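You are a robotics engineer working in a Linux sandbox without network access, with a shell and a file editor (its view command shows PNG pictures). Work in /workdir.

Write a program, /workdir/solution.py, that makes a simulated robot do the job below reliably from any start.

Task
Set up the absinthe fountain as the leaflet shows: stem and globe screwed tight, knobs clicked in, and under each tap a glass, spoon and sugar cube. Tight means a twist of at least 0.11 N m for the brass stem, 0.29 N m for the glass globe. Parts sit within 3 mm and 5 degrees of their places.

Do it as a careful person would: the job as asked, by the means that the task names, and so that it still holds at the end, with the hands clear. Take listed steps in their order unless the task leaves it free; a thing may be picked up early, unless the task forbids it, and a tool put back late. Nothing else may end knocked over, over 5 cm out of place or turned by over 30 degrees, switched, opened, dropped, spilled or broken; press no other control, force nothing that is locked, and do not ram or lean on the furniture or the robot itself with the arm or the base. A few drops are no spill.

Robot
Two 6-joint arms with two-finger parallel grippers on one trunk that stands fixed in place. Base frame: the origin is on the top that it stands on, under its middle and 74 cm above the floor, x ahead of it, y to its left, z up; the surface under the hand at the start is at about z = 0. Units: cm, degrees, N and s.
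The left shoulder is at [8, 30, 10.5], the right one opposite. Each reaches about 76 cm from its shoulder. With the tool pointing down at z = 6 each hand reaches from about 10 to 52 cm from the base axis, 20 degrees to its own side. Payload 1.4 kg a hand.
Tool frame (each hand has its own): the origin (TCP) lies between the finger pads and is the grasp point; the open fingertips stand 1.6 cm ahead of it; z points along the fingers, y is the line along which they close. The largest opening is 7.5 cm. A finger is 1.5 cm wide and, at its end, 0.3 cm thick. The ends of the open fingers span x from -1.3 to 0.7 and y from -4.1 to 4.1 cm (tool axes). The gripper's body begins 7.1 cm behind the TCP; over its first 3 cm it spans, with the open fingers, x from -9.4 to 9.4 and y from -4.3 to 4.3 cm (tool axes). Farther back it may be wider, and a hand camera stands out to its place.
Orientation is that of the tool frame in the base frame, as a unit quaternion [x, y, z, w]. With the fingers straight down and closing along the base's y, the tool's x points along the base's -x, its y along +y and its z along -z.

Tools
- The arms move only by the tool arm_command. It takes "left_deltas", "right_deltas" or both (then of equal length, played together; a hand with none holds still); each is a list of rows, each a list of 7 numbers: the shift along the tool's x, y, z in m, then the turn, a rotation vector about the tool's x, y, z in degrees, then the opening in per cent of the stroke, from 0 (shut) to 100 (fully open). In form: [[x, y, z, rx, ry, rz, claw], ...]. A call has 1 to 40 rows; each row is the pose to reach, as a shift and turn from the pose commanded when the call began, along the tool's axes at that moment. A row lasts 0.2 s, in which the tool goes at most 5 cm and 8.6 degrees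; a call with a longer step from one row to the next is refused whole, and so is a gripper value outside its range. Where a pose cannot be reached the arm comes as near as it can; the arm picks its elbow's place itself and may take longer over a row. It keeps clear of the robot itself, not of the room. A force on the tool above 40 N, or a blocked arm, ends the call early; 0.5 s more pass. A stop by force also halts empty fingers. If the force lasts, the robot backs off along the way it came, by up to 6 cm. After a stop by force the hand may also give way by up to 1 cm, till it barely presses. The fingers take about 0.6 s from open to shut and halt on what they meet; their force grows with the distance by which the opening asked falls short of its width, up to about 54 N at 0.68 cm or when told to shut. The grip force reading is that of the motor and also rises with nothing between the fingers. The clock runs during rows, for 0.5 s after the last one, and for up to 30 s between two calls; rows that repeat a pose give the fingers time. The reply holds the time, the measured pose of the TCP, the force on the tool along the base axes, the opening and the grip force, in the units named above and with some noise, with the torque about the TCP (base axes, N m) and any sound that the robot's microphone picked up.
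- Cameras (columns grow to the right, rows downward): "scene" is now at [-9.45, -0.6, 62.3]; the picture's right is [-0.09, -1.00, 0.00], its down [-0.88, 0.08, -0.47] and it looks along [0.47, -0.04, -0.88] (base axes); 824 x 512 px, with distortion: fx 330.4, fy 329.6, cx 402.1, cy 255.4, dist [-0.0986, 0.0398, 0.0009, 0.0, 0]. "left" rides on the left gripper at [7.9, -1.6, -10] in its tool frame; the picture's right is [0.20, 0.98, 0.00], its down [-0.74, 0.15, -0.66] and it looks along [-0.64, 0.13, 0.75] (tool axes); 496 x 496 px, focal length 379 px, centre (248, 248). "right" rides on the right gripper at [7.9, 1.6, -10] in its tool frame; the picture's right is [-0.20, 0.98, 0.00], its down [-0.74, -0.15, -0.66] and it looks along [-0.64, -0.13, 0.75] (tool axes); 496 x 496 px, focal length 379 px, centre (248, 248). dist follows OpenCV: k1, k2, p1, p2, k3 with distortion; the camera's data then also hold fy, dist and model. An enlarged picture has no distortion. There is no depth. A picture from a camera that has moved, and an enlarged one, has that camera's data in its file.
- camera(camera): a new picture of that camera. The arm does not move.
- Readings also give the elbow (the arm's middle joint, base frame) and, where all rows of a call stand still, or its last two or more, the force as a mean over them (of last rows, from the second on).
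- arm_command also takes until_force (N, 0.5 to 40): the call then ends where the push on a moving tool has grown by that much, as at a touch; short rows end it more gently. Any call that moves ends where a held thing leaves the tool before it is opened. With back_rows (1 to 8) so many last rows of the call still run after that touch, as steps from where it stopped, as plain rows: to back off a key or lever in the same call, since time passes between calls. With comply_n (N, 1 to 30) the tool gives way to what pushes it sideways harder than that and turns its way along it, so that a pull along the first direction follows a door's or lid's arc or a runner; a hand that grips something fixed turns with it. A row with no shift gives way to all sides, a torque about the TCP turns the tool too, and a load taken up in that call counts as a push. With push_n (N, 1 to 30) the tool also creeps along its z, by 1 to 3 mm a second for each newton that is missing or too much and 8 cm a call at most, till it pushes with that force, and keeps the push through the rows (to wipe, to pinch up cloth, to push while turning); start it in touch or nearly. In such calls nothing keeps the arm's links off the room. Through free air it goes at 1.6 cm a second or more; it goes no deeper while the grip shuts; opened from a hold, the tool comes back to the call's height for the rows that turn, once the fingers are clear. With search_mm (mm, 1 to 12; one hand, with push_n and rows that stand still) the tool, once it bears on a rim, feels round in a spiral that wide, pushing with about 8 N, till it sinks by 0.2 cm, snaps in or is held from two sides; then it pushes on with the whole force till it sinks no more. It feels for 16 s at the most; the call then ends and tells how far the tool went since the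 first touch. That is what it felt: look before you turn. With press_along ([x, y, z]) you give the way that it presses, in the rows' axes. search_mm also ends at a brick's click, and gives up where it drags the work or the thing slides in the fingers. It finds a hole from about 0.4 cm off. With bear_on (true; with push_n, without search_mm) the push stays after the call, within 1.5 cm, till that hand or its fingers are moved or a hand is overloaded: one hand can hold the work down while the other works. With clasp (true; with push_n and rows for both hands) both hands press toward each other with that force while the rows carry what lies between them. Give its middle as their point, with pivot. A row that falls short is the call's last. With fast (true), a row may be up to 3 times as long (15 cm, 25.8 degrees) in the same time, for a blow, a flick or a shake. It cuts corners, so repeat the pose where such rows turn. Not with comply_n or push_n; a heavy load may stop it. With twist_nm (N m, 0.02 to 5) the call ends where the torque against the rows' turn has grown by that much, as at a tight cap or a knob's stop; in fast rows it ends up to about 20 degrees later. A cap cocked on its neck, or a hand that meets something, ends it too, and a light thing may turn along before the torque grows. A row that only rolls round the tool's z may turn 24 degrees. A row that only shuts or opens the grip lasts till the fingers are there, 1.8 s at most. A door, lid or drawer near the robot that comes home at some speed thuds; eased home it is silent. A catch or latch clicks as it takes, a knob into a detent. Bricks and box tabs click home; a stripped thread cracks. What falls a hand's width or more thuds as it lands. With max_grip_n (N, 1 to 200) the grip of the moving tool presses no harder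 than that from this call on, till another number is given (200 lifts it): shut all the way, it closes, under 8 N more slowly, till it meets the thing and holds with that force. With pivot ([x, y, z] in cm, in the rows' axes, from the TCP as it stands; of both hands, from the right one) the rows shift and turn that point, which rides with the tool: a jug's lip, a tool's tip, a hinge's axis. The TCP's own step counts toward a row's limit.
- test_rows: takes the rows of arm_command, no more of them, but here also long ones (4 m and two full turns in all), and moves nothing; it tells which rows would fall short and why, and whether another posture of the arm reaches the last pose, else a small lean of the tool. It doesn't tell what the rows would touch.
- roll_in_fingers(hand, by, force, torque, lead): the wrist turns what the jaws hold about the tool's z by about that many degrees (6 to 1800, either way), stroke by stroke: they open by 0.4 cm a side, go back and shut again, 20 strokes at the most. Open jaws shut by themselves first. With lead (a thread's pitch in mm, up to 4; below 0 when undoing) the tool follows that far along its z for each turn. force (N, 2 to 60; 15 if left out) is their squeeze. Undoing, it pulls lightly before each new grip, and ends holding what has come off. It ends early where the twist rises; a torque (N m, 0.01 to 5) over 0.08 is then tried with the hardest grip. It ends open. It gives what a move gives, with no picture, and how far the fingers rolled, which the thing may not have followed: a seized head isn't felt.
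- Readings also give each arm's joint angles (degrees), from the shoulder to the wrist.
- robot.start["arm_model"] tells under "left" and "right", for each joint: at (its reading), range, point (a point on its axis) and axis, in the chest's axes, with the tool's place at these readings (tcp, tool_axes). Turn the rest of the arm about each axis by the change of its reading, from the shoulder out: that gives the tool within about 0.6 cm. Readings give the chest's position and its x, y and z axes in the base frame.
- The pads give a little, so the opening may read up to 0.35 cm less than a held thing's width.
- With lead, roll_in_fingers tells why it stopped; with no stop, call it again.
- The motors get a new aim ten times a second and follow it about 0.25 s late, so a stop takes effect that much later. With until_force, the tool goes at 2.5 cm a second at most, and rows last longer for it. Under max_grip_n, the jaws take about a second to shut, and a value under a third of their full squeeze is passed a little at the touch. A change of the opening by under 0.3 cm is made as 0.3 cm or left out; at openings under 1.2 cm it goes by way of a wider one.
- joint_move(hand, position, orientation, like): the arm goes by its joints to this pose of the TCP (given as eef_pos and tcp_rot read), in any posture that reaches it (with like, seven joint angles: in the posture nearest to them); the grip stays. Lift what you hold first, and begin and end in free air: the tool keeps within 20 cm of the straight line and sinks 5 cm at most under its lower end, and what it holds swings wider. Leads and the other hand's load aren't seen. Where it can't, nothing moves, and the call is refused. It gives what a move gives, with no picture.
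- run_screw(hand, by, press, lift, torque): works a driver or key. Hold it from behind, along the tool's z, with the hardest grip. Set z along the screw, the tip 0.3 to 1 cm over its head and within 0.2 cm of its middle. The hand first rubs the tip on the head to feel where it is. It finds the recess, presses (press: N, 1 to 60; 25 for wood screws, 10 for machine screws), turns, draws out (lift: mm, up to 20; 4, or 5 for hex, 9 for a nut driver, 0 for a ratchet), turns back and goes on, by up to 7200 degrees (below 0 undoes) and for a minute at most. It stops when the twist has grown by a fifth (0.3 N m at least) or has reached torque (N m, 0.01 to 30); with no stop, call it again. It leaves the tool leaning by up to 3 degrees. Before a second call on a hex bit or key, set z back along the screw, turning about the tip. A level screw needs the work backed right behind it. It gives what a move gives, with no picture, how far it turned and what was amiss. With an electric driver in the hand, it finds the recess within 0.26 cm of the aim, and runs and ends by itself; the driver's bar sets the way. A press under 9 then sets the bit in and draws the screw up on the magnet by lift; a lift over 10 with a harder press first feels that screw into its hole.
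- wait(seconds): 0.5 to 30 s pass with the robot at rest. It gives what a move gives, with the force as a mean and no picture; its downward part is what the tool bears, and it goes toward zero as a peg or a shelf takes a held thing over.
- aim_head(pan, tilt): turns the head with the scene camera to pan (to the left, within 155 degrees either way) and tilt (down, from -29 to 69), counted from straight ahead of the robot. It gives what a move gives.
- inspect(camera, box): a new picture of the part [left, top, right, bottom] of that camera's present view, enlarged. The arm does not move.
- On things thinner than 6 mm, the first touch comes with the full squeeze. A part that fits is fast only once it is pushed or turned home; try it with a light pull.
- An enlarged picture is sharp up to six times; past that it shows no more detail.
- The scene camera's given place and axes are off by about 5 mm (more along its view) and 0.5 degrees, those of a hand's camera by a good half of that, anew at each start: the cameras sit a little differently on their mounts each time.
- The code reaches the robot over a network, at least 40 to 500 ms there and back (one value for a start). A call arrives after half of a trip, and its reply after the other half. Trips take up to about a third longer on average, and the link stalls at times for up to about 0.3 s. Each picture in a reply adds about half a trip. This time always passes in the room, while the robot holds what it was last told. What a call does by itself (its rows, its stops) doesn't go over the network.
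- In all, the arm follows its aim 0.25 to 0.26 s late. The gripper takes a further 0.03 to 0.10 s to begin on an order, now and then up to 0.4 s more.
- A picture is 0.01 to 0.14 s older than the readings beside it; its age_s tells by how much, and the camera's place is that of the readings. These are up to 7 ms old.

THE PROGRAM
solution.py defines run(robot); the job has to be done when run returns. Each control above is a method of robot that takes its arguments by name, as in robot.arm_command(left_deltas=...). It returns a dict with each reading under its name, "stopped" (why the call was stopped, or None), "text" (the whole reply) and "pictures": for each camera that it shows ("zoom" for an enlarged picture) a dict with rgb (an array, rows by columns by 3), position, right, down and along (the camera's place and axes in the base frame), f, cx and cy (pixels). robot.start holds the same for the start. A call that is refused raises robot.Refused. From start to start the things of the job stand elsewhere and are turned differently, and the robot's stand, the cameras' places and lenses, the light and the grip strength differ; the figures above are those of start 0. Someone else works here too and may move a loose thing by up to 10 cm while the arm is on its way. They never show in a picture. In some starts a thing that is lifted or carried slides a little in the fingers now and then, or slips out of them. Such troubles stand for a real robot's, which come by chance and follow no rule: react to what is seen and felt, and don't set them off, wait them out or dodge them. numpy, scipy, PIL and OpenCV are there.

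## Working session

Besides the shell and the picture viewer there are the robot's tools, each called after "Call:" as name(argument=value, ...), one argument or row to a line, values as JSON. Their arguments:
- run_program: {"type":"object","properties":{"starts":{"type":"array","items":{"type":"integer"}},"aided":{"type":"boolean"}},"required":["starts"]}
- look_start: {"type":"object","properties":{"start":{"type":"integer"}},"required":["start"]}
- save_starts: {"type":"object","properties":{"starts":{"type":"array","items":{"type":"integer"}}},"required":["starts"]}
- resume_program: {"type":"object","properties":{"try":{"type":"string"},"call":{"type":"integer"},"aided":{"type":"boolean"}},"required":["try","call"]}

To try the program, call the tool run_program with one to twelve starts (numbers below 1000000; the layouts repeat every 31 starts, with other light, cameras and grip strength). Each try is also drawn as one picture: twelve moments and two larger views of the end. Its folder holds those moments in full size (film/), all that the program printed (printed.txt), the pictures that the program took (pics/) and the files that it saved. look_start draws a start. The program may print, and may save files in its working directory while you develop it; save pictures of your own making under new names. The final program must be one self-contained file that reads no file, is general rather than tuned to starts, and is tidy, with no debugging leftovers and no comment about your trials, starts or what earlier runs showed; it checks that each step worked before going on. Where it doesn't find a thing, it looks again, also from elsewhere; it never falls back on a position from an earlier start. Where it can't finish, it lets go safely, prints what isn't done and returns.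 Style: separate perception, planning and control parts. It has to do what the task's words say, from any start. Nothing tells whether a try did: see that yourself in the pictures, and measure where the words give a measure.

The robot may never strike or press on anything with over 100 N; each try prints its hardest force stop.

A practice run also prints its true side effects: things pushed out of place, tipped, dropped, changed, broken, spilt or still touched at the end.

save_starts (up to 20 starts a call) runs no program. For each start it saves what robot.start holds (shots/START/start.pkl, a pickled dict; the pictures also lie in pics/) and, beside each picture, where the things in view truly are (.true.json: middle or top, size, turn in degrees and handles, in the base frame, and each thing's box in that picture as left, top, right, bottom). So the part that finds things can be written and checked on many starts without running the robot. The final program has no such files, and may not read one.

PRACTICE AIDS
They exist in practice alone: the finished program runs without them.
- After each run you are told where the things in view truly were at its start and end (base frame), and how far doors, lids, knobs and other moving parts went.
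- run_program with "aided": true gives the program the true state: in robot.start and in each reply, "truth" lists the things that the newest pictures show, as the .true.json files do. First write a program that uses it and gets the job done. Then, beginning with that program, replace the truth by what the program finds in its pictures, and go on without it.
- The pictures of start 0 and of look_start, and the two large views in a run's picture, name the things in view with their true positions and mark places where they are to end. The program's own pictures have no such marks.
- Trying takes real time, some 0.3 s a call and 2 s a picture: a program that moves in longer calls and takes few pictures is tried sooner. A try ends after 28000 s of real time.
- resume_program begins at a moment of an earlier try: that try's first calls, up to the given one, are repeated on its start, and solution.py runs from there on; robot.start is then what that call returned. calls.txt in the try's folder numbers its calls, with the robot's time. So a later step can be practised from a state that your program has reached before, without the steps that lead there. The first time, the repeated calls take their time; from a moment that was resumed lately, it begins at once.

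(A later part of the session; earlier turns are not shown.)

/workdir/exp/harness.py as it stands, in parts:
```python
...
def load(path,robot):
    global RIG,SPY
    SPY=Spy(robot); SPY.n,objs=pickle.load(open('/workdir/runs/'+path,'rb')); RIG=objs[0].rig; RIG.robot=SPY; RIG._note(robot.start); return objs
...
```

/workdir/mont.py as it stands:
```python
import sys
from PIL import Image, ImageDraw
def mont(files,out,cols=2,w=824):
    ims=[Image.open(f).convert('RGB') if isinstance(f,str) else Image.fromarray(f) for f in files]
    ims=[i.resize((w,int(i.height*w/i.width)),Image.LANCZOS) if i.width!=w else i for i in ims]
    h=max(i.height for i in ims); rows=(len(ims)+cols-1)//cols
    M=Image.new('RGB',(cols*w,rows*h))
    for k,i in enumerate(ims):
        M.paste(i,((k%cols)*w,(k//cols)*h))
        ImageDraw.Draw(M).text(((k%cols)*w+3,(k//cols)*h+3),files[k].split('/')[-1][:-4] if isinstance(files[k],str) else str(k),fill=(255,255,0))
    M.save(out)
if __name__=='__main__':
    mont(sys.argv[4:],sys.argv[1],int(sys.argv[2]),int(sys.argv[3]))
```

```bash
cd /workdir; cat exp/harness.py dev.py exp/world.py exp/feas3.py; for i in 10 12 13 16 17 18; do echo "#### e$i"; cat exp/e$i.py; done
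```

```text
# ---- development harness ----
import pickle,os,time,sys,traceback
np.set_printoptions(precision=2,suppress=True,linewidth=200)
KIND={'marble base':'base','brass stem':'stem','brass crossarm':'crossarm','green tap knob':'knob','absinthe glass':'glass','glass globe':'globe','brass lid':'lid','slotted spoon':'spoon','sugar cube':'cube','small wooden block':'block','spoon rest':'rest','sugar dish':'dish','pick block':'pick block'}
class Spy:
    def __init__(s,robot): s.r=robot; s.start=robot.start; s.Refused=robot.Refused; s.n=0; s.truth=[]; s.last=robot.start; s.verbose=False
    def __getattr__(s,name):
        if name.startswith('__'): raise AttributeError(name)
        def f(**k):
            s.n+=1; r=getattr(s.r,name)(**k); s.last=r
            if r.get('truth'): s.truth=r['truth']
            if r.get('stopped'): print(f'   [{s.n}] stopped:',r['stopped'])
            x=[l for l in r.get('text','').split('\n') if l and not l.startswith(('left_','right_','left joints','right joints','stops so','chest','head','time','stopped'))]
            if x and name=='arm_command': print(f'   [{s.n}] NOTE',x)
            return r
        return f
def draw(view,things,others=()):
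    im=view.rgb.copy()
    for th in things:
        t=Trace(view,th,list(others)+list(things),300)
        if len(t):
            for p,r in zip(view.project(t.points())[0]-.5,t.rim): cv2.circle(im,(int(p[0]*16),int(p[1]*16)),11,(0,255,255) if r else (255,0,255),-1,cv2.LINE_AA,4)
    return im
_Fit=Fit; SPY=None; T0=time.time()
class Fit(_Fit):
    quiet=False
    def __init__(s,pairs,others=(),**k):
        before={id(t):t.pose for _,t in pairs}; t0=time.time()
        super().__init__(pairs,others,**k)
        if SPY is None or Fit.quiet: return
        views=list({id(v):v for v,_ in pairs}.values()); os.makedirs('fits',exist_ok=True)
        ims=[draw(v,[t for w,t in pairs if w is v],s.others) for v in views[:3]]; h=max(i.shape[0] for i in ims)
        os.path.exists(f'fits/{SPY.n:04d}.jpg') or cv2.imwrite(f'fits/{SPY.n:04d}.jpg',np.hstack([np.pad(i,((0,h-i.shape[0]),(0,0),(0,0))) for i in ims])[...,::-1])
        things=list({id(t):t for _,t in pairs}.values())
        print(file=open('fits.txt','a'),*[f'   [{SPY.n}] fit {time.time()-t0:.1f}s'],*[f"{t.kind} {'/'.join('%.2f'%s.support(t,v) for v in views)} moved {gap(before[id(t)],t.pose)[0]:.2f},{gap(before[id(t)],t.pose)[1]:.1f};" for t in things],*[f'tool {to_twist(inverse(a.frame.expected)@a.frame.pose)*[1,1,1,57,57,57]}' for a in RIG.arms if a.frame in s.frames])
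_agreement=agreement
def agreement(views,thing,others):
    r=_agreement(views,thing,others)
    if not Fit.quiet: print(f'        agreement {thing.kind} {r[0]:.2f} seen {r[1]:.2f}',file=open('fits.txt','a'))
    return r
def true_things(robot,rig):
    s=int(os.getcwd().split('start')[-1])%31
    truth=pickle.load(open(f'/workdir/data/survey{s}.pkl','rb'))[0]; things=[]
    for t in truth:
        k=KIND.get(t['name']); c=np.array(t['centre'])
        if k is None: continue
        if k in('stem','knob'): T=shift(*c)@rot_z(t['yaw'])@rot_y(t['tilt'])@shift(0,0,-t['size'][2]/2)
        else: T=shift(c[0],c[1],t['foot_top_z'][0])@rot_z(t['yaw'])@shift(0,2.38*(k=='spoon'),0)
        th=Thing(k,Frame()); stand(th,T,.1,1); things.append(th)
    y0=[t.position[1] for t in things if t.kind=='block'][0]
    things.append(Thing('leaflet',Frame(shift(53,y0+22.5,0))))
    base=[t for t in things if t.kind=='base'][0]; base.frame.reset(spread=(.02,.05))
    rig.aim_head(heading(base.position-[-3,0,0]),55); F=rig.head_frame()
    Fit([(rig.head_view(F,base.corners()),base)]); rig.head_error=inverse(rig.head_pose)@F.pose; rig.home_pan=rig.pan; stand(base,base.frame.expected,.01,.03)
    Fit.quiet=True
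    for th in things:
        if th.kind=='knob':
            V=rig.head_view(rig.head_frame(),th.corners()); best=(0,th.pose); c=th.middle
            for yaw in range(0,360,30) if V else ():
                stand(th,shift(*c)@rot_z(yaw)@rot_y(93)@shift(0,0,-1.8),.15,12); sp=Fit([(V,th)]).support(th)
                if sp>best[0]: best=(sp,th.pose)
            stand(th,best[1],.1,2)
    Fit.quiet=False
    return things
def table_of(things):
    pts=np.array([t.position[:2] for t in things if t.kind in GRIPS or t.kind in('base','block','rest','dish')]); h=ConvexHull(pts).equations
    g=np.array(list(itertools.product(np.arange(14,52,4.),np.arange(-100,100,4.))))
    return g[(g@h[:,:2].T+h[:,2]).max(1)<3]
def save(name,*objs):
    r=RIG.robot; RIG.robot=None; pickle.dump((SPY.n,objs),open(f'{name}.pkl','wb')); RIG.robot=r; print(f'   [{SPY.n}] checkpoint',name)
def load(path,robot):
    global RIG,SPY
    SPY=Spy(robot); SPY.n,objs=pickle.load(open('/workdir/runs/'+path,'rb')); RIG=objs[0].rig; RIG.robot=SPY; RIG._note(robot.start); return objs
def begin(robot):
    global RIG,SPY
    SPY=Spy(robot); RIG=Rig(SPY); RIG.park_both(); things=true_things(robot,RIG); return Hands(RIG,Planner(RIG.arms,things,table_of(things),RIG.head_pose[:3,3]))
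def tr(name):
    SPY.camera(camera='scene'); return [(t['centre'],t['yaw'],t['tilt']) for t in SPY.truth if name in t['name']]
def feel(arm,r,tag=''):
    n=arm.name; print(f'   [{SPY.n}] {tag} tcp',arm.present()[:3,3],'F',r.get(n+'_mean force',r[n+'_contact_force']),'M',r[n+'_torque'],'w',arm.width,r[n+'_finger_force'])
import types; _m=types.ModuleType('sol'); sys.modules['sol']=_m
for _n,_v in list(globals().items()):
    if isinstance(_v,type) and _v.__module__==__name__: _v.__module__='sol'; setattr(_m,_v.__name__,_v)
def pick(H,kind,goal):
    c=[(r.cost,i,t) for i,t in enumerate(H.things) if t.kind==kind and t.frame.parent is None for r in [H.planner.route(t,goal)] if r]
    return min(c)[2]
def rel(H,name):
    SPY.camera(camera='scene'); b=[t for t in SPY.truth if 'marble' in t['name']][0]; B=inverse(shift(*b['centre'][:2],0)@rot_z(b['yaw']))
    return b['centre'],b['yaw'],[(apply(B,t['centre']).round(2).tolist(),round(wrap(t['yaw']-b['yaw']),1),t['tilt']) for t in SPY.truth if name in t['name'] and norm(apply(B,t['centre'])[:2])<14]
def run(robot):
    try: main(robot)
    except Exception as e:
        tb=e.__traceback__; loc={}; H=None
        while tb:
            f=tb.tb_frame; print('  at',f.f_code.co_name,tb.tb_lineno); tb=tb.tb_next
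            v={k:x for k,x in f.f_locals.items() if isinstance(x,(np.ndarray,Thing,Goal,Arm,Hands,float,int,bool))}; loc[f.f_code.co_name]=v
            H=next((x for x in v.values() if isinstance(x,Hands)),H)
        print('FAILED',repr(e)); save('crash',H,loc)
"""development helpers: load the sources into one namespace"""
import glob, pickle, time, os, sys
import numpy as np
np.set_printoptions(precision=2,suppress=True,linewidth=200)
for _f in sorted(glob.glob('/workdir/src/[0-9]*.py')):
    exec(compile(open(_f).read(),_f,'exec'),globals())
from PIL import Image
from mont import mont
KIND={'marble base':'base','brass stem':'stem','brass crossarm':'crossarm','green tap knob':'knob','absinthe glass':'glass','glass globe':'globe','brass lid':'lid','slotted spoon':'spoon','sugar cube':'cube'}
def draw(view,things,others=(),scale=1,color=None):
    im=cv2.resize(view.rgb,None,fx=scale,fy=scale,interpolation=cv2.INTER_CUBIC)
    for th in things:
        t=Trace(view,th,list(others)+list(things),400)
        if not len(t): continue
        for p,r in zip(view.project(t.points())[0]*scale-.5,t.rim):
            cv2.circle(im,(int(p[0]*16),int(p[1]*16)),12,color or ((0,255,255) if r else (255,0,255)),-1,cv2.LINE_AA,4)
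    return im
def true_pose(t):
    k=KIND[t['name']]; c=np.array(t['centre'],float)
    if k in('stem','knob'): return None
    T=shift(c[0],c[1],c[2]-t['size'][2]/2 if t['foot_top_z'][0]>.2 else 0)@rot_z(t['yaw'])
    return T@shift(0,2.38,0) if k=='spoon' else T
import types; _m=types.ModuleType('sol'); sys.modules['sol']=_m
for _n,_v in list(globals().items()):
    if isinstance(_v,type): setattr(_m,_v.__name__,_v)
def crash(run,name='crash'): return pickle.load(open(f'/workdir/runs/{run}/{name}.pkl','rb'))[1]
from dev import *
KIND.update({'small wooden block':'block','spoon rest':'rest','sugar dish':'dish','pick block':'pick block'})
class FakeRig:
    def __init__(s):
        s.arms=[Arm('left',1),Arm('right',-1)]; s.head_pose=shift(-9,0,62)
        for a in s.arms:
            a.q=PARKED.copy(); a.reading=a.as_read(a.q); a.width=7.5; a.frame.reset(a.present())
    def other(s,a): return s.arms[a is s.arms[0]]
def world(s):
    truth=pickle.load(open(f'/workdir/data/survey{s}.pkl','rb'))[0]; things=[]
    for t in truth:
        k=KIND.get(t['name']); c=np.array(t['centre'])
        if k is None: continue
        if k in('stem','knob'): T=shift(*c)@rot_z(t['yaw'])@rot_y(t['tilt'])@shift(0,0,-t['size'][2]/2)
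        else: T=shift(c[0],c[1],t['foot_top_z'][0])@rot_z(t['yaw'])@shift(0,2.38*(k=='spoon'),0)
        th=Thing(k,Frame()); stand(th,T,.1,1); things.append(th)
    b=[t.position[1] for t in things if t.kind=='block']
    things.append(Thing('leaflet',Frame(shift(53,(b[0] if b else -71.5)+22.5,0))))
    return things
def goals(base,flip=0):
    R=rot_z(flip); top=BOSS_TOP+STEM_COLLAR
    g=[('stem',shift(0,0,STUD_TOP),6,shift(0,0,BOSS_TOP))]
    for x in(-1,1): g.append(('glass',shift(x*RING_X,0,SLAB_TOP),0,None))
    for x in(-1,1): g.append(('spoon',R@shift(x*RING_X,0,SLAB_TOP+GLASS_HEIGHT),0,None))
    for x in(-1,1): g.append(('cube',shift(x*RING_X,0,SLAB_TOP+GLASS_HEIGHT+.2),0,None))
    g.append(('crossarm',shift(0,0,top),0,None))
    for x in(-1,1): g.append(('knob',shift(x*SOCKET_X,0,top+SOCKET_TOP-KNOB_PIN),0,None))
    g.append(('globe',shift(0,0,BOSS_TOP+STEM_TOP),4,shift(0,0,top+3)))
    g.append(('lid',shift(0,0,top+3+GLOBE_HEIGHT-LID_PLUG),0,None))
    return g
top=BOSS_TOP+STEM_COLLAR
def goals(flip=0):
    g=[('stem',shift(0,0,4.35),2.3)]
    for x in(-1,1): g.append(('glass',shift(x*RING_X,0,SLAB_TOP),2))
    for x in(-1,1): g.append(('spoon',shift(x*RING_X,0,SLAB_TOP+GLASS_HEIGHT)@rot_z(flip),1.5))
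    for x in(-1,1): g.append(('cube',shift(x*RING_X,0,SLAB_TOP+GLASS_HEIGHT+.2),1.5))
    g.append(('crossarm',shift(0,0,top),5.3))
    for x in(-1,1): g.append(('knob',shift(x*SOCKET_X,0,top+SOCKET_TOP-KNOB_PIN),2.6))
    g.append(('globe',shift(0,0,top+3.3),2))
    g.append(('lid',shift(0,0,top+3+GLOBE_HEIGHT-LID_PLUG),2))
    return g
def why(space,grip,tools,lift,n=3):
    arm=space.arm; rows=[]; sh=tools.shape[:2]; tools=tools.reshape(-1,4,4); st=[(0,0,grip.opening),(0,lift,grip.width),(grip.back,0,grip.opening)]
    qs=[arm.solve(shift(0,0,u)@tools@shift(0,0,-b)) for b,u,w in st]
    room=np.min([np.minimum(joint_room(q),80-np.abs(np.nan_to_num(q[:,4]))) for q in qs],0)
    ok=np.flatnonzero(room>1.6)
    if not len(ok): i=room.argmax(); print('    ',arm.name,'ik only: room %.1f'%room[i],divmod(i,sh[1]),[q[i].round() for q in qs]); return
    g=np.array([space.clearance(q[ok],s[2]) for q,s in zip(qs,st)])
    for k in np.argsort(-g.min(0))[:n]:
        i=ok[k]; j=g[:,k].argmin(); fr=[(Space(arm,[t]).clearance(qs[j][i],st[j][2])[0],t.kind) for t in space.things]; own=Space(arm,[]).clearance(qs[j][i],st[j][2])[0]
        print('    ',arm.name,divmod(int(i),sh[1]),'room %.1f'%room[i],g[:,k],qs[j][i].round(),'own %.2f'%own,[(round(a,1),b) for a,b in fr if a<own-1e-3 and a<.6])
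def table_of(things):
    pts=np.array([t.position[:2] for t in things if t.kind in GRIPS or t.kind in('base','block','rest','dish')]); h=ConvexHull(pts).equations
    g=np.array(list(itertools.product(np.arange(14,52,4.),np.arange(-100,100,4.))))
    return g[(g@h[:,:2].T+h[:,2]).max(1)<3]
def goal_of(base,kind,P,lift):
    t=TURNS[kind]
    if kind=='lid': return Goal([P@shift(0,0,2.8*np.sin(np.radians(l)))@t@rot_y(-l) for l in(0,6,12)],base,lift,np.repeat([0,2,5],36))
    return Goal(P@t,base,lift)
from world import *
print({k:[(round(lean(p),1),p[:3,3]) for p in v] for k,v in RESTS.items() if k in('stem','knob','glass')})
seed=int(sys.argv[1]); rng=np.random.default_rng(seed)
for s in range(16):
    rig=FakeRig(); things=world(s); base=things[0]; done=[]; out=[]; t0=time.time()
    for th in things:
        if th.kind=='knob' or (seed and th.kind=='stem' and 0): th.frame.reset(shift(*th.middle[:2],0)@rot_z(rng.uniform(0,360))@RESTS[th.kind][0])
    PL=Planner(rig.arms,things,table_of(things),np.array([-9,0,62.]))
    flip=180 if s in(2,5,6,8,9,13,14) else 0
    for kind,P,lift in goals(flip):
        ths=[t for t in things if t.kind==kind and t not in done]
        if not ths: continue
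        th=ths[0]; goal=goal_of(base,kind,P,lift); txt=''
        for i in range(5):
            r=PL.route(th,goal)
            if r is None: txt+='!!!'; break
            cost,(arm,grip,grasp),where=r; txt+=arm.name[0] if grip.firm else arm.name[0].upper()
            if where is goal: break
            th.frame.reset(where.pose)
        done.append(th); th.frame.reset(base.pose@P); out.append(kind[:3]+':'+txt)
    print('%2d'%s,*out,'%.1fs'%(time.time()-t0))
#### e10
def strokes(H,thing,force,count,hold=None,span=None,verbose=True):
    rig=H.rig
    if hold is None:
        hold,span=H.planner.stroke(thing); print('stroke',hold.arm.name,span,hold.grasp[:3,3],lean(hold.grasp)); H.bring_out(hold.arm); H.reach(thing,hold)
    arm=hold.arm; n=arm.name
    angles=np.linspace(0,span,span//6+1); path=arm.solve(thing.pose@rot_z(-angles)@hold.grasp); axis=apply(thing.pose,[0,0,hold.grasp[2,3]])
    for i in range(count):
        r0=rig.rows(arm,[path[0]],0,True,max_grip_n=force); e0=arm.exerted(axis)
        r=rig.rows(arm,list(path[1:])+[path[-1]],0,True); e=arm.exerted(axis)
        SPY.camera(camera=n); t=[(v['centre'],v['yaw'],v['tilt']) for v in SPY.truth if thing.kind in v['name'] or 'marble' in v['name']]
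        print(f'[{SPY.n}]',i,r0[n+'_finger_force'],r[n+'_finger_force'],e0[:3].round(0),e.round(2),r[n+'_contact_force'],r[n+'_torque'][2],t)
        rig.rows(arm,[path[-1]]*2+list(path[::-1][1:])+[path[0]],hold.grip.opening,True)
    return hold,span
def run(robot):
    H,arm,stem,g=load('021_start3/a.pkl',robot)
    ok=H.feel_in(arm,g,.75,.25); print(ok,arm.exerted(stem.position),SPY.last['right_contact_force'],SPY.last['right_torque'])
    H.let_go(arm,g.pose,H.base.frame); print(tr('stem'),tr('marble'))
    stand(stem,g.pose,.02,.1,H.base.frame)
    hold,span=strokes(H,stem,25,15)
    save('a',H,arm,stem,g,hold,span)
#### e12
def main(robot):
    H,=load('027_start3/cube1.pkl',robot); top=BOSS_TOP+STEM_COLLAR
    SPY.camera(camera='scene'); print(*[{k:v for k,v in t.items() if k in('name','centre','size','foot_top_z')} for t in SPY.truth if t['centre'][2]>6],sep='\n')
    stem=[t for t in H.things if t.kind=='stem'][0]
    goal=Goal(shift(0,0,top)@TURNS['crossarm'],H.base,5.3); th=pick(H,'crossarm',goal); n=SPY.n
    arm,g=H.bring(th,goal); H.line_up(arm,g,4.5,[H.base,stem]); print(rel(H,'crossarm'),apply(inverse(H.base.pose),th.middle)); save('a',H,arm,g,th)
    H.lower(arm,g,3.3); print(H.feel_in(arm,g,3.0,.15),H.height_over(arm,g),SPY.n,rel(H,'crossarm'))
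    H.let_go(arm,g.pose,H.base.frame); print(rel(H,'crossarm')); save('b',H,th)
    goal=Goal(shift(-SOCKET_X,0,top+SOCKET_TOP-KNOB_PIN)@TURNS['knob'],H.base,2.6); kn=pick(H,'knob',goal)
    arm,g=H.bring(kn,goal); H.line_up(arm,g,1.8,[H.base,stem,th]); print(rel(H,'knob'),apply(inverse(H.base.pose),kn.middle)); save('c',H,arm,g,th,kn)
#### e13
def main(robot):
    H,arm,g,th,kn=load('028_start3/c.pkl',robot); rig=H.rig
    print(to_twist(th.frame.pose)*[1,1,1,57.3,57.3,57.3])
    g=Goal(inverse(th.frame.expected)@g.local[0],th,g.lift); print(g.local[0][:3,3])
    g=Goal(pose_of(g.local[0][:3,:3],[np.sign(g.local[0][0,3])*SOCKET_X,0,SOCKET_TOP-KNOB_PIN]),th,g.lift)
    th.frame.reset(spread=(.03,.03,.03,.3,.3,2))
    H.line_up(arm,g,1.7,[H.base,th],.05); print(lean(kn.pose),rel(H,'knob'),rel(H,'crossarm')[2],to_twist(th.frame.pose)*[1,1,1,57.3,57.3,57.3],apply(inverse(H.base.pose),kn.middle))
    save('a',H,arm,g,th,kn)
    for h in(1.3,1.0,.7,.4,.1):
        rig.glide(arm,shift(0,0,h)@g.pose@inverse(kn.frame.pose),.15); feel(arm,SPY.last,h); print('   ',H.height_over(arm,g),rel(H,'knob')[2],rel(H,'crossarm')[2])
    save('b',H,arm,g,th,kn)
    for f in(3,6,9,12,14,16,18):
        q=arm.solve(shift(0,0,0)@g.pose@inverse(kn.frame.pose))
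        r=rig.ease(arm,arm.pressing(q,kn.position,f),step=.7); feel(arm,r,f); print('   ',H.height_over(arm,g),gap(arm.tool(arm.aim),arm.present()),rel(H,'knob')[2],rel(H,'crossarm')[2])
    H.let_go(arm,g.pose,H.base.frame); print(rel(H,'knob')[2],rel(H,'crossarm')[2]); save('a',H,th)
#### e16
def main(robot):
    H,th,gl=load('033_start3/c.pkl',robot); rig=H.rig
    hold,span=H.planner.stroke(gl); arm=hold.arm; n=arm.name; print('stroke',n,span,hold.grasp[:3,3],lean(hold.grasp)); H.bring_out(arm); H.reach(gl,hold,[H.base])
    angles=np.linspace(0,span,span//6+1); path=arm.solve(gl.pose@rot_z(-angles)@hold.grasp); print(path[0],path[-1])
    for i in range(14):
        save(f's{i}',H,th,gl,hold,span)
        r0=rig.rows(arm,[path[0]],0,True,max_grip_n=10)
        r=rig.rows(arm,list(path[1:])+[path[-1]],0,True)
        g=rel(H,'globe'); print(i,r[n+'_finger_force'],r[n+'_width'],r[n+'_contact_force'],r[n+'_torque'][2],g,[(t['yaw']) for t in SPY.truth if 'crossarm' in t['name'] or 'stem' in t['name']],[t['foot_top_z'] for t in SPY.truth if 'globe' in t['name']])
        rig.rows(arm,[path[-1]]*2+list(path[::-1][1:])+[path[0]],hold.grip.opening,True)
#### e17
def main(robot):
    H,th,gl,hold,span=load('034_start3/s12.pkl',robot); rig=H.rig; arm=hold.arm; n=arm.name
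    def st(tag):
        r=SPY.last; g=rel(H,'globe'); b=[t for t in SPY.truth if 'marble' in t['name']][0]
        print(tag,r.get(n+'_mean force',r[n+'_contact_force']),r[n+'_torque'][2],g[:2],g[2][0][1:],[t['yaw'] for t in SPY.truth if 'crossarm' in t['name'] or 'stem' in t['name']],b['tilt'],apply(inverse(gl.pose),arm.present()[:3,3]),round(ang(),1))
    gl.frame.reset(shift(0,0,-.3)@gl.frame.pose); grasp=hold.grasp@shift(0,0,.3)
    def ang(): return -heading((inverse(gl.pose)@arm.present()@inverse(grasp))[:3,0])
    def path(a,b,step): return arm.solve(gl.pose@rot_z(-np.linspace(a,b,int(abs(b-a)/step)+1))@grasp)
    p=path(0,90,5); arm.aim=None; rig.glide(arm,arm.tool(p[0]),.5,.1)
    rig.grip(arm,0,45); st('shut')
    try: rig.rows(arm,list(p[1:]),0,True,twist_nm=.08)
    except Setback: pass
    st('stop'); print([t for t in SPY.truth if 'globe' in t['name']]); save('a',H,th,gl,hold,span); axis=apply(gl.pose,[0,0,grasp[2,3]])
    for tw in(.4,.6,.8,.8,1,1,1.2,1.2,1.4,1.4,1.6,1.6,1.8,1.8,2,2,2.3,2.6,0):
        q=arm.solve(gl.pose@rot_z(-ang())@grasp)
        rig.ease(arm,arm.pressing(q,axis,5,tw)); r=SPY.wait(seconds=.6); e=np.linalg.solve(arm._screws(arm.posture(),axis),STIFFNESS*np.radians(arm.aim-arm.posture())); st(f'{tw} {e[[0,1,2,5]]}')
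#### e18
def main(robot):
    H,th,gl=load('033_start3/c.pkl',robot); rig=H.rig; top=BOSS_TOP+STEM_COLLAR
    e=rig.ease
    def ease(arm,q,**k):
        r=e(arm,q,**k); print('  ',r[arm.name+'_torque'][2],r[arm.name+'_contact_force'],end=''); return r
    rig.ease=ease
    gl.frame.reset(shift(0,0,-.17)@gl.frame.pose,(.03,.2)); H.screw(gl,.5,[H.base]); del rig.ease; print(rel(H,'globe'),rel(H,'crossarm')[2]); stand(gl,shift(0,0,top+3-gl.position[2])@gl.pose,.05,1,H.base.frame); save('a',H,th,gl)
    P=shift(0,0,GLOBE_HEIGHT-LID_PLUG)
    goal=Goal([P@shift(0,0,2.8*np.sin(np.radians(l)))@TURNS['lid']@rot_y(-l) for l in(0,6,12)],gl,2,np.repeat([0,2,5],36)); lid=pick(H,'lid',goal)
    arm,g=H.bring(lid,goal); H.line_up(arm,g,1.1,[H.base,gl]); print(rel(H,'lid')[2],apply(inverse(H.base.pose),lid.middle),lean(g.pose)); save('b',H,th,gl,arm,g,lid)
    H.lower(arm,g,.1); print(rel(H,'lid')[2]); H.let_go(arm,g.pose,gl.frame); print(rel(H,'lid')[2]); H.park(arm); save('c',H)
```

View /workdir/start0/pics/000_scene.png

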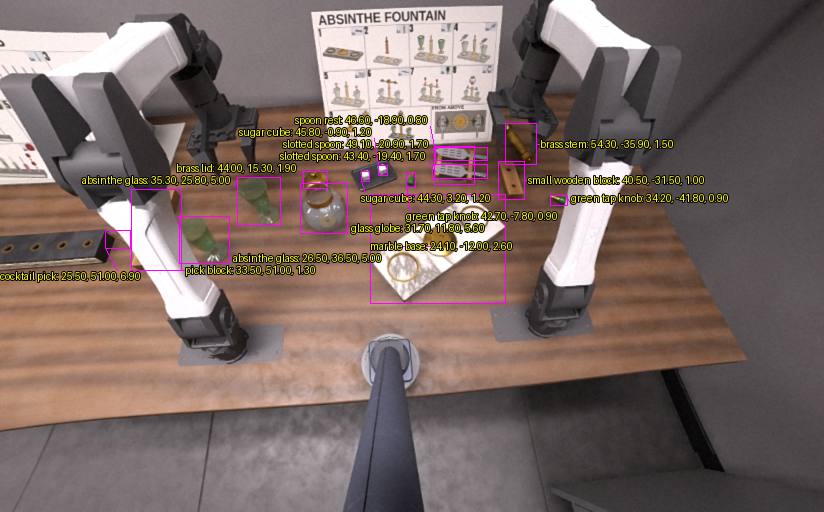

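```bash
cd /workdir; ls data runs/038_start3 runs/038_start3/film; cat exp/e5.py exp/e6.py; python - <<'E'
import pickle
d=pickle.load(open('data/survey3.pkl','rb'))
for t in d[0]: print({k:v for k,v in t.items() if k not in('box',)})
print([ (p[0],{k:(v if k!='rgb' else type(v)) for k,v in p[1].items()}) for p in d[1]][0])
E
```

```text
data:
survey0.pkl
survey1.pkl
survey10.pkl
survey11.pkl
survey12.pkl
survey13.pkl
survey14.pkl
survey15.pkl
survey2.pkl
survey3.pkl
survey4.pkl
survey5.pkl
survey6.pkl
survey7.pkl
survey8.pkl
survey9.pkl

runs/038_start3:
a.pkl
b.pkl
c.pkl
calls.txt
film
film.png
fits
fits.txt
pics
printed.txt
solution.py

runs/038_start3/film:
00_891s.png
01_891s.png
02_941s.png
03_994s.png
04_1047s.png
05_1103s.png
06_1110s.png
07_1110s.png
08_1154s.png
09_1156s.png
10_1159s.png
11_1164s.png

import pickle,os,time
def run(robot):
    print(os.getcwd(),os.path.exists('/workdir/dev.py'),os.cpu_count())
    rig=Rig(robot); rig.park_both(); truth={}; out=[]
    def add(r):
        for t in r['truth']: truth[t['name'],tuple(t['centre'])]=t
    add(robot.start)
    def pack(p): return dict(p,rgb=cv2.imencode('.png',p['rgb'])[1])
    for pan in (-55,0,55):
        rig.aim_head(pan,55); tiles=[]
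        r=rig.call('inspect',camera='scene',box=[0,0,824,512]); add(r); full=r['pictures']['zoom']
        for i in range(3):
            for j in range(3):
                r=rig.call('inspect',camera='scene',box=[i*262,j*163,i*262+300,j*163+186]); add(r); tiles.append(pack(r['pictures']['zoom']))
        out.append((pan,pack(rig.head_picture),pack(full),tiles))
    pickle.dump((list(truth.values()),out,rig.call('wait',seconds=.5),robot.start['head pan, tilt']),open('out.pkl','wb'))
def run(robot):
    H=begin(robot); stem=[t for t in H.things if t.kind=='stem'][0]
    goal=Goal(H.base,shift(0,0,STUD_TOP),LIFT,6)
    t=time.time(); arm,grasp=H.choose(stem,goal); print(arm.name,grasp,time.time()-t)
    H.take(stem,arm,grasp); print('error',arm.error,'lens',to_twist(inverse(arm.mount)@arm.lens.pose))
    H.look(arm,[stem],stem.corners()); print(stem.middle,tr('stem'))
    g=H.carry(arm,goal)
    H.line_up(arm,g,.6,[H.base]); print(stem.middle,lean(stem.pose),tr('stem'),H.base.position)
    save('a',H,arm,stem,g)
{'name': 'marble base', 'centre': [32.7, -6.1, 2.6], 'size': [28.0, 11.5, 5.1], 'yaw': -89.0, 'tilt': 0, 'foot_top_z': [0.0, 5.1]}
{'name': 'brass crossarm', 'centre': [34.8, -46.6, 1.5], 'size': [20.3, 3.2, 3.0], 'yaw': 7.0, 'tilt': 0, 'foot_top_z': [0.0, 3.0]}
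{'name': 'brass lid', 'centre': [36.7, 31.8, 1.9], 'size': [5.6, 5.6, 3.8], 'yaw': 31.0, 'tilt': 0, 'foot_top_z': [0.0, 3.8]}
{'name': 'absinthe glass', 'centre': [25.1, 15.1, 5.0], 'size': [5.8, 5.8, 10.0], 'yaw': 17.0, 'tilt': 0, 'foot_top_z': [0.0, 10.1]}
{'name': 'slotted spoon', 'centre': [42.9, -18.2, 1.7], 'size': [3.6, 13.1, 0.2], 'yaw': 5.0, 'tilt': 0, 'foot_top_z': [1.6, 1.8]}
{'name': 'sugar cube', 'centre': [44.8, -0.2, 1.2], 'size': [1.6, 1.6, 1.6], 'yaw': -83.0, 'tilt': 0, 'foot_top_z': [0.4, 2.0]}
{'name': 'absinthe glass', 'centre': [25.8, 34.2, 5.0], 'size': [5.8, 5.8, 10.0], 'yaw': 7.0, 'tilt': 0, 'foot_top_z': [0.0, 10.1]}
{'name': 'slotted spoon', 'centre': [48.7, -17.7, 1.7], 'size': [3.6, 13.1, 0.2], 'yaw': 5.0, 'tilt': 0, 'foot_top_z': [1.6, 1.8]}
{'name': 'sugar cube', 'centre': [45.8, -4.5, 1.2], 'size': [1.6, 1.6, 1.6], 'yaw': -73.0, 'tilt': 0, 'foot_top_z': [0.4, 2.0]}
{'name': 'brass stem', 'centre': [22.6, -20.9, 1.5], 'size': [3.2, 3.2, 16.3], 'yaw': 87.0, 'tilt': 90, 'foot_top_z': [-0.1, 3.2]}
{'name': 'green tap knob', 'centre': [15.5, -10.3, 0.9], 'size': [1.8, 1.8, 3.6], 'yaw': -121.0, 'tilt': 93, 'foot_top_z': [-0.2, 2.0]}
{'name': 'green tap knob', 'centre': [26.3, -35.9, 0.9], 'size': [1.8, 1.8, 3.6], 'yaw': -55.0, 'tilt': 93, 'foot_top_z': [-0.2, 2.0]}
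{'name': 'glass globe', 'centre': [45.7, 15.4, 5.6], 'size': [9.6, 9.6, 11.2], 'yaw': 15.0, 'tilt': 0, 'foot_top_z': [0.0, 11.2]}
{'name': 'small wooden block', 'centre': [40.5, -31.5, 1.0], 'size': [10.0, 3.6, 2.0], 'yaw': 0.0, 'tilt': 0, 'foot_top_z': [0.0, 2.0]}
{'name': 'spoon rest', 'centre': [45.7, -16.6, 0.8], 'size': [8.8, 9.6, 1.6], 'yaw': -85.0, 'tilt': 0, 'foot_top_z': [0.0, 1.6]}
{'name': 'pick block', 'centre': [33.5, 51.0, 1.3], 'size': [20.0, 4.5, 2.6], 'yaw': 0.0, 'tilt': 0, 'foot_top_z': [0.0, 2.6]}
(-55, {'position': array([-11.74,  -6.07,  63.17]), 'right': array([-0.8182, -0.5749,  0.    ]), 'down': array([-0.4709,  0.6703, -0.5735]), 'along': array([ 0.3297, -0.4693, -0.8192]), 'f': 373.5, 'cx': 402.1, 'cy': 255.4, 'fy': 372.6, 'dist': array([-0.0986,  0.0398,  0.0009,  0.    ,  0.    ]), 'model': 'radial', 'age_s': 0.031, 'rgb': <class 'numpy.ndarray'>})
```

```bash
cd /workdir; cat > exp/m1.py <<'E'
import pickle,cv2,numpy as np
ims=[]
for s in range(16):
    d=pickle.load(open(f'data/survey{s}.pkl','rb'))
    b=[t['centre'][1] for t in d[0] if 'small wooden' in t['name']]
    im=cv2.imdecode(d[1][1][2]['rgb'],1)
    im=cv2.resize(im,(618,384),interpolation=cv2.INTER_AREA)[:300]
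    cv2.putText(im,f'{s} y0={b} f={d[1][1][1]["f"]}',(5,20),0,.6,(255,255,0),2)
    ims.append(im)
cv2.imwrite('pics/m1.png',np.vstack([np.hstack(ims[i:i+3]) for i in range(0,15,3)])[...,::-1])
E
python exp/m1.py
```

```text
(no output)
```

View /workdir/pics/m1.png

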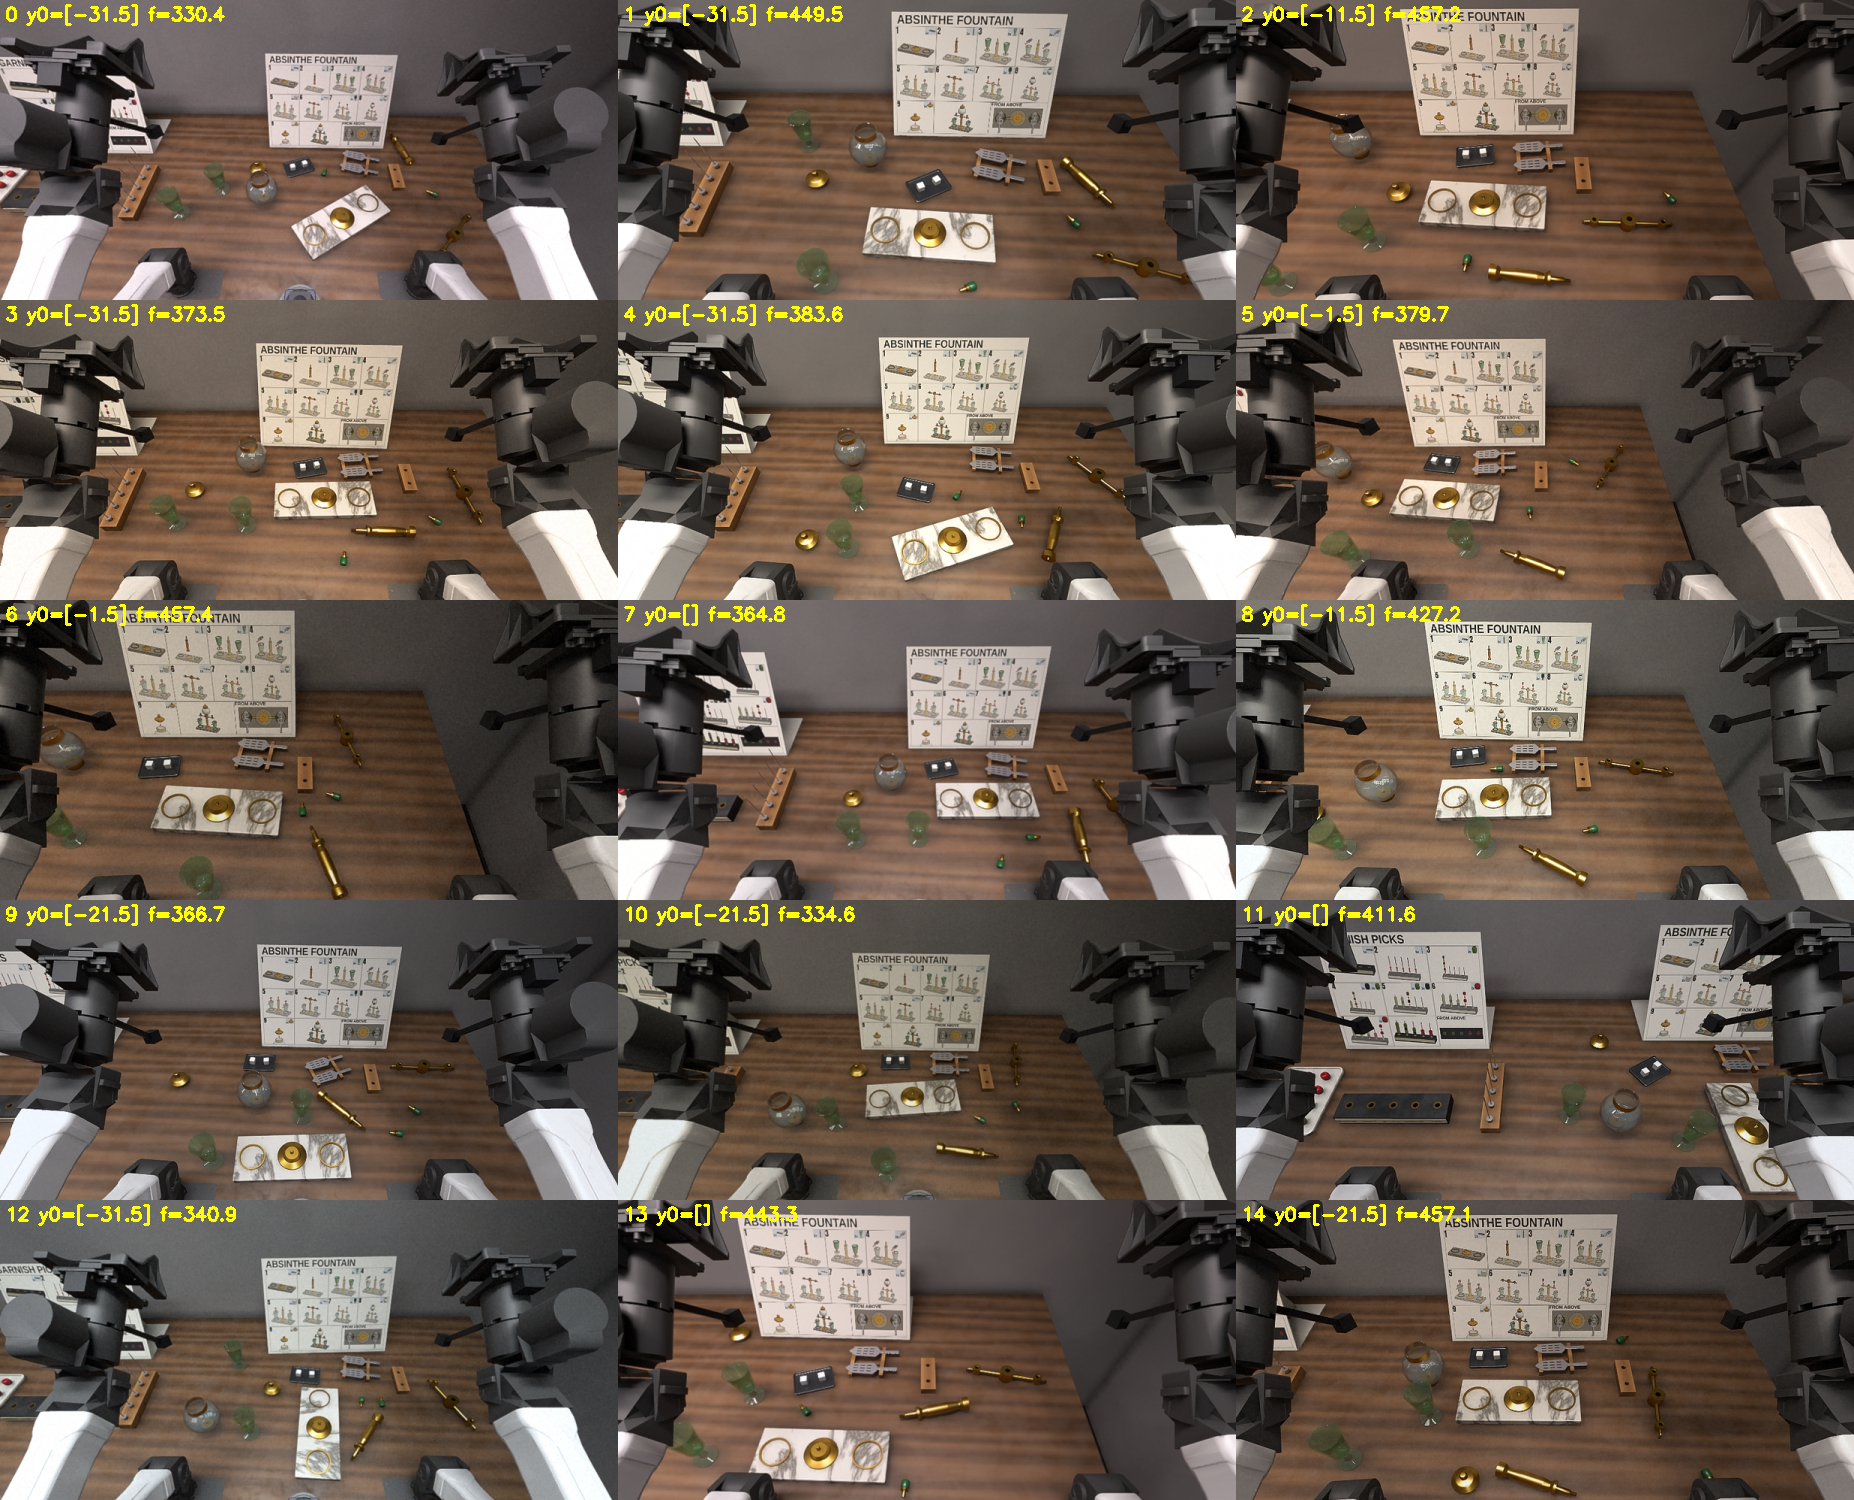

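```bash
cd /workdir; cat > exp/m2.py <<'E'
import pickle,cv2,numpy as np
ims=[]
for s,k,j in ((0,0,None),(5,0,None),(6,0,None),(11,0,None),(11,2,None),(0,2,None)):
    d=pickle.load(open(f'data/survey{s}.pkl','rb'))
    im=cv2.imdecode(d[1][k][2]['rgb'],1)
    cv2.putText(im,f'{s} pan {d[1][k][0]}',(5,20),0,.6,(255,255,0),2)
    ims.append(im); print(s,{a:b for a,b in d[1][k][2].items() if a!='rgb'})
cv2.imwrite('pics/m1.png',np.vstack([np.hstack(ims[i:i+2]) for i in range(0,6,2)])[...,::-1])
E
python exp/m2.py; ls runs/021_start3/pics | head -5;  ls runs/0*/pics/*scene*.png | head -30
```

```text
0 {'position': array([-11.76,  -6.07,  63.17]), 'right': array([-0.8194, -0.5733,  0.    ]), 'down': array([-0.47  ,  0.6718, -0.5725]), 'along': array([ 0.3282, -0.4691, -0.8199]), 'f': 313.2, 'cx': 403.3, 'cy': 255.3, 'age_s': 0.123}
5 {'position': array([-11.75,  -6.07,  63.16]), 'right': array([-0.8186, -0.5744,  0.    ]), 'down': array([-0.4709,  0.6712, -0.5725]), 'along': array([ 0.3288, -0.4686, -0.8199]), 'f': 356.7, 'cx': 402.2, 'cy': 255.7, 'age_s': 0.113}
6 {'position': array([-11.75,  -6.06,  63.16]), 'right': array([-0.8192, -0.5736,  0.    ]), 'down': array([-0.4703,  0.6717, -0.5723]), 'along': array([ 0.3283, -0.4688, -0.82  ]), 'f': 427.6, 'cx': 402.1, 'cy': 255.6, 'age_s': 0.137}
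11 {'position': array([-11.75,  -6.08,  63.18]), 'right': array([-0.8196, -0.573 ,  0.    ]), 'down': array([-0.4692,  0.6712, -0.5739]), 'along': array([ 0.3288, -0.4703, -0.8189]), 'f': 386.0, 'cx': 401.8, 'cy': 255.6, 'age_s': 0.017}
11 {'position': array([-11.74,   6.07,  63.18]), 'right': array([ 0.8184, -0.5747,  0.    ]), 'down': array([-0.4706, -0.6701, -0.574 ]), 'along': array([ 0.3299,  0.4697, -0.8189]), 'f': 386.0, 'cx': 401.8, 'cy': 255.6, 'age_s': 0.034}
0 {'position': array([-11.76,   6.07,  63.17]), 'right': array([ 0.8201, -0.5722,  0.    ]), 'down': array([-0.4691, -0.6723, -0.5726]), 'along': array([ 0.3277,  0.4696, -0.8198]), 'f': 313.2, 'cx': 403.3, 'cy': 255.3, 'age_s': 0.108}
000_left.json
000_left.png
000_right.json
000_right.png
000_scene.json
runs/001_start0/pics/000_scene.png
runs/003_start2/pics/000_scene.png
runs/003_start2/pics/006_scene.png
runs/004_start2/pics/000_scene.png
runs/004_start2/pics/005_scene.png
runs/004_start2/pics/009_scene.png
runs/004_start2/pics/014_scene.png
runs/004_start2/pics/019_scene.png
runs/004_start2/pics/024_scene.png
runs/004_start2/pics/036_scene.png
runs/004_start2/pics/047_scene.png
runs/004_start2/pics/049_scene.png
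runs/004_start2/pics/051_scene.png
runs/004_start2/pics/053_scene.png
runs/004_start2/pics/055_scene.png
runs/005_start2/pics/000_scene.png
runs/005_start2/pics/005_scene.png
runs/005_start2/pics/009_scene.png
runs/005_start2/pics/014_scene.png
runs/005_start2/pics/019_scene.png
runs/005_start2/pics/024_scene.png
runs/005_start2/pics/036_scene.png
runs/006_start1/pics/000_scene.png
runs/006_start1/pics/004_scene.png
runs/006_start1/pics/019_scene.png
runs/006_start1/pics/022_scene.png
runs/006_start1/pics/025_scene.png
runs/006_start1/pics/028_scene.png
runs/006_start1/pics/031_scene.png
runs/006_start10/pics/000_scene.png
```

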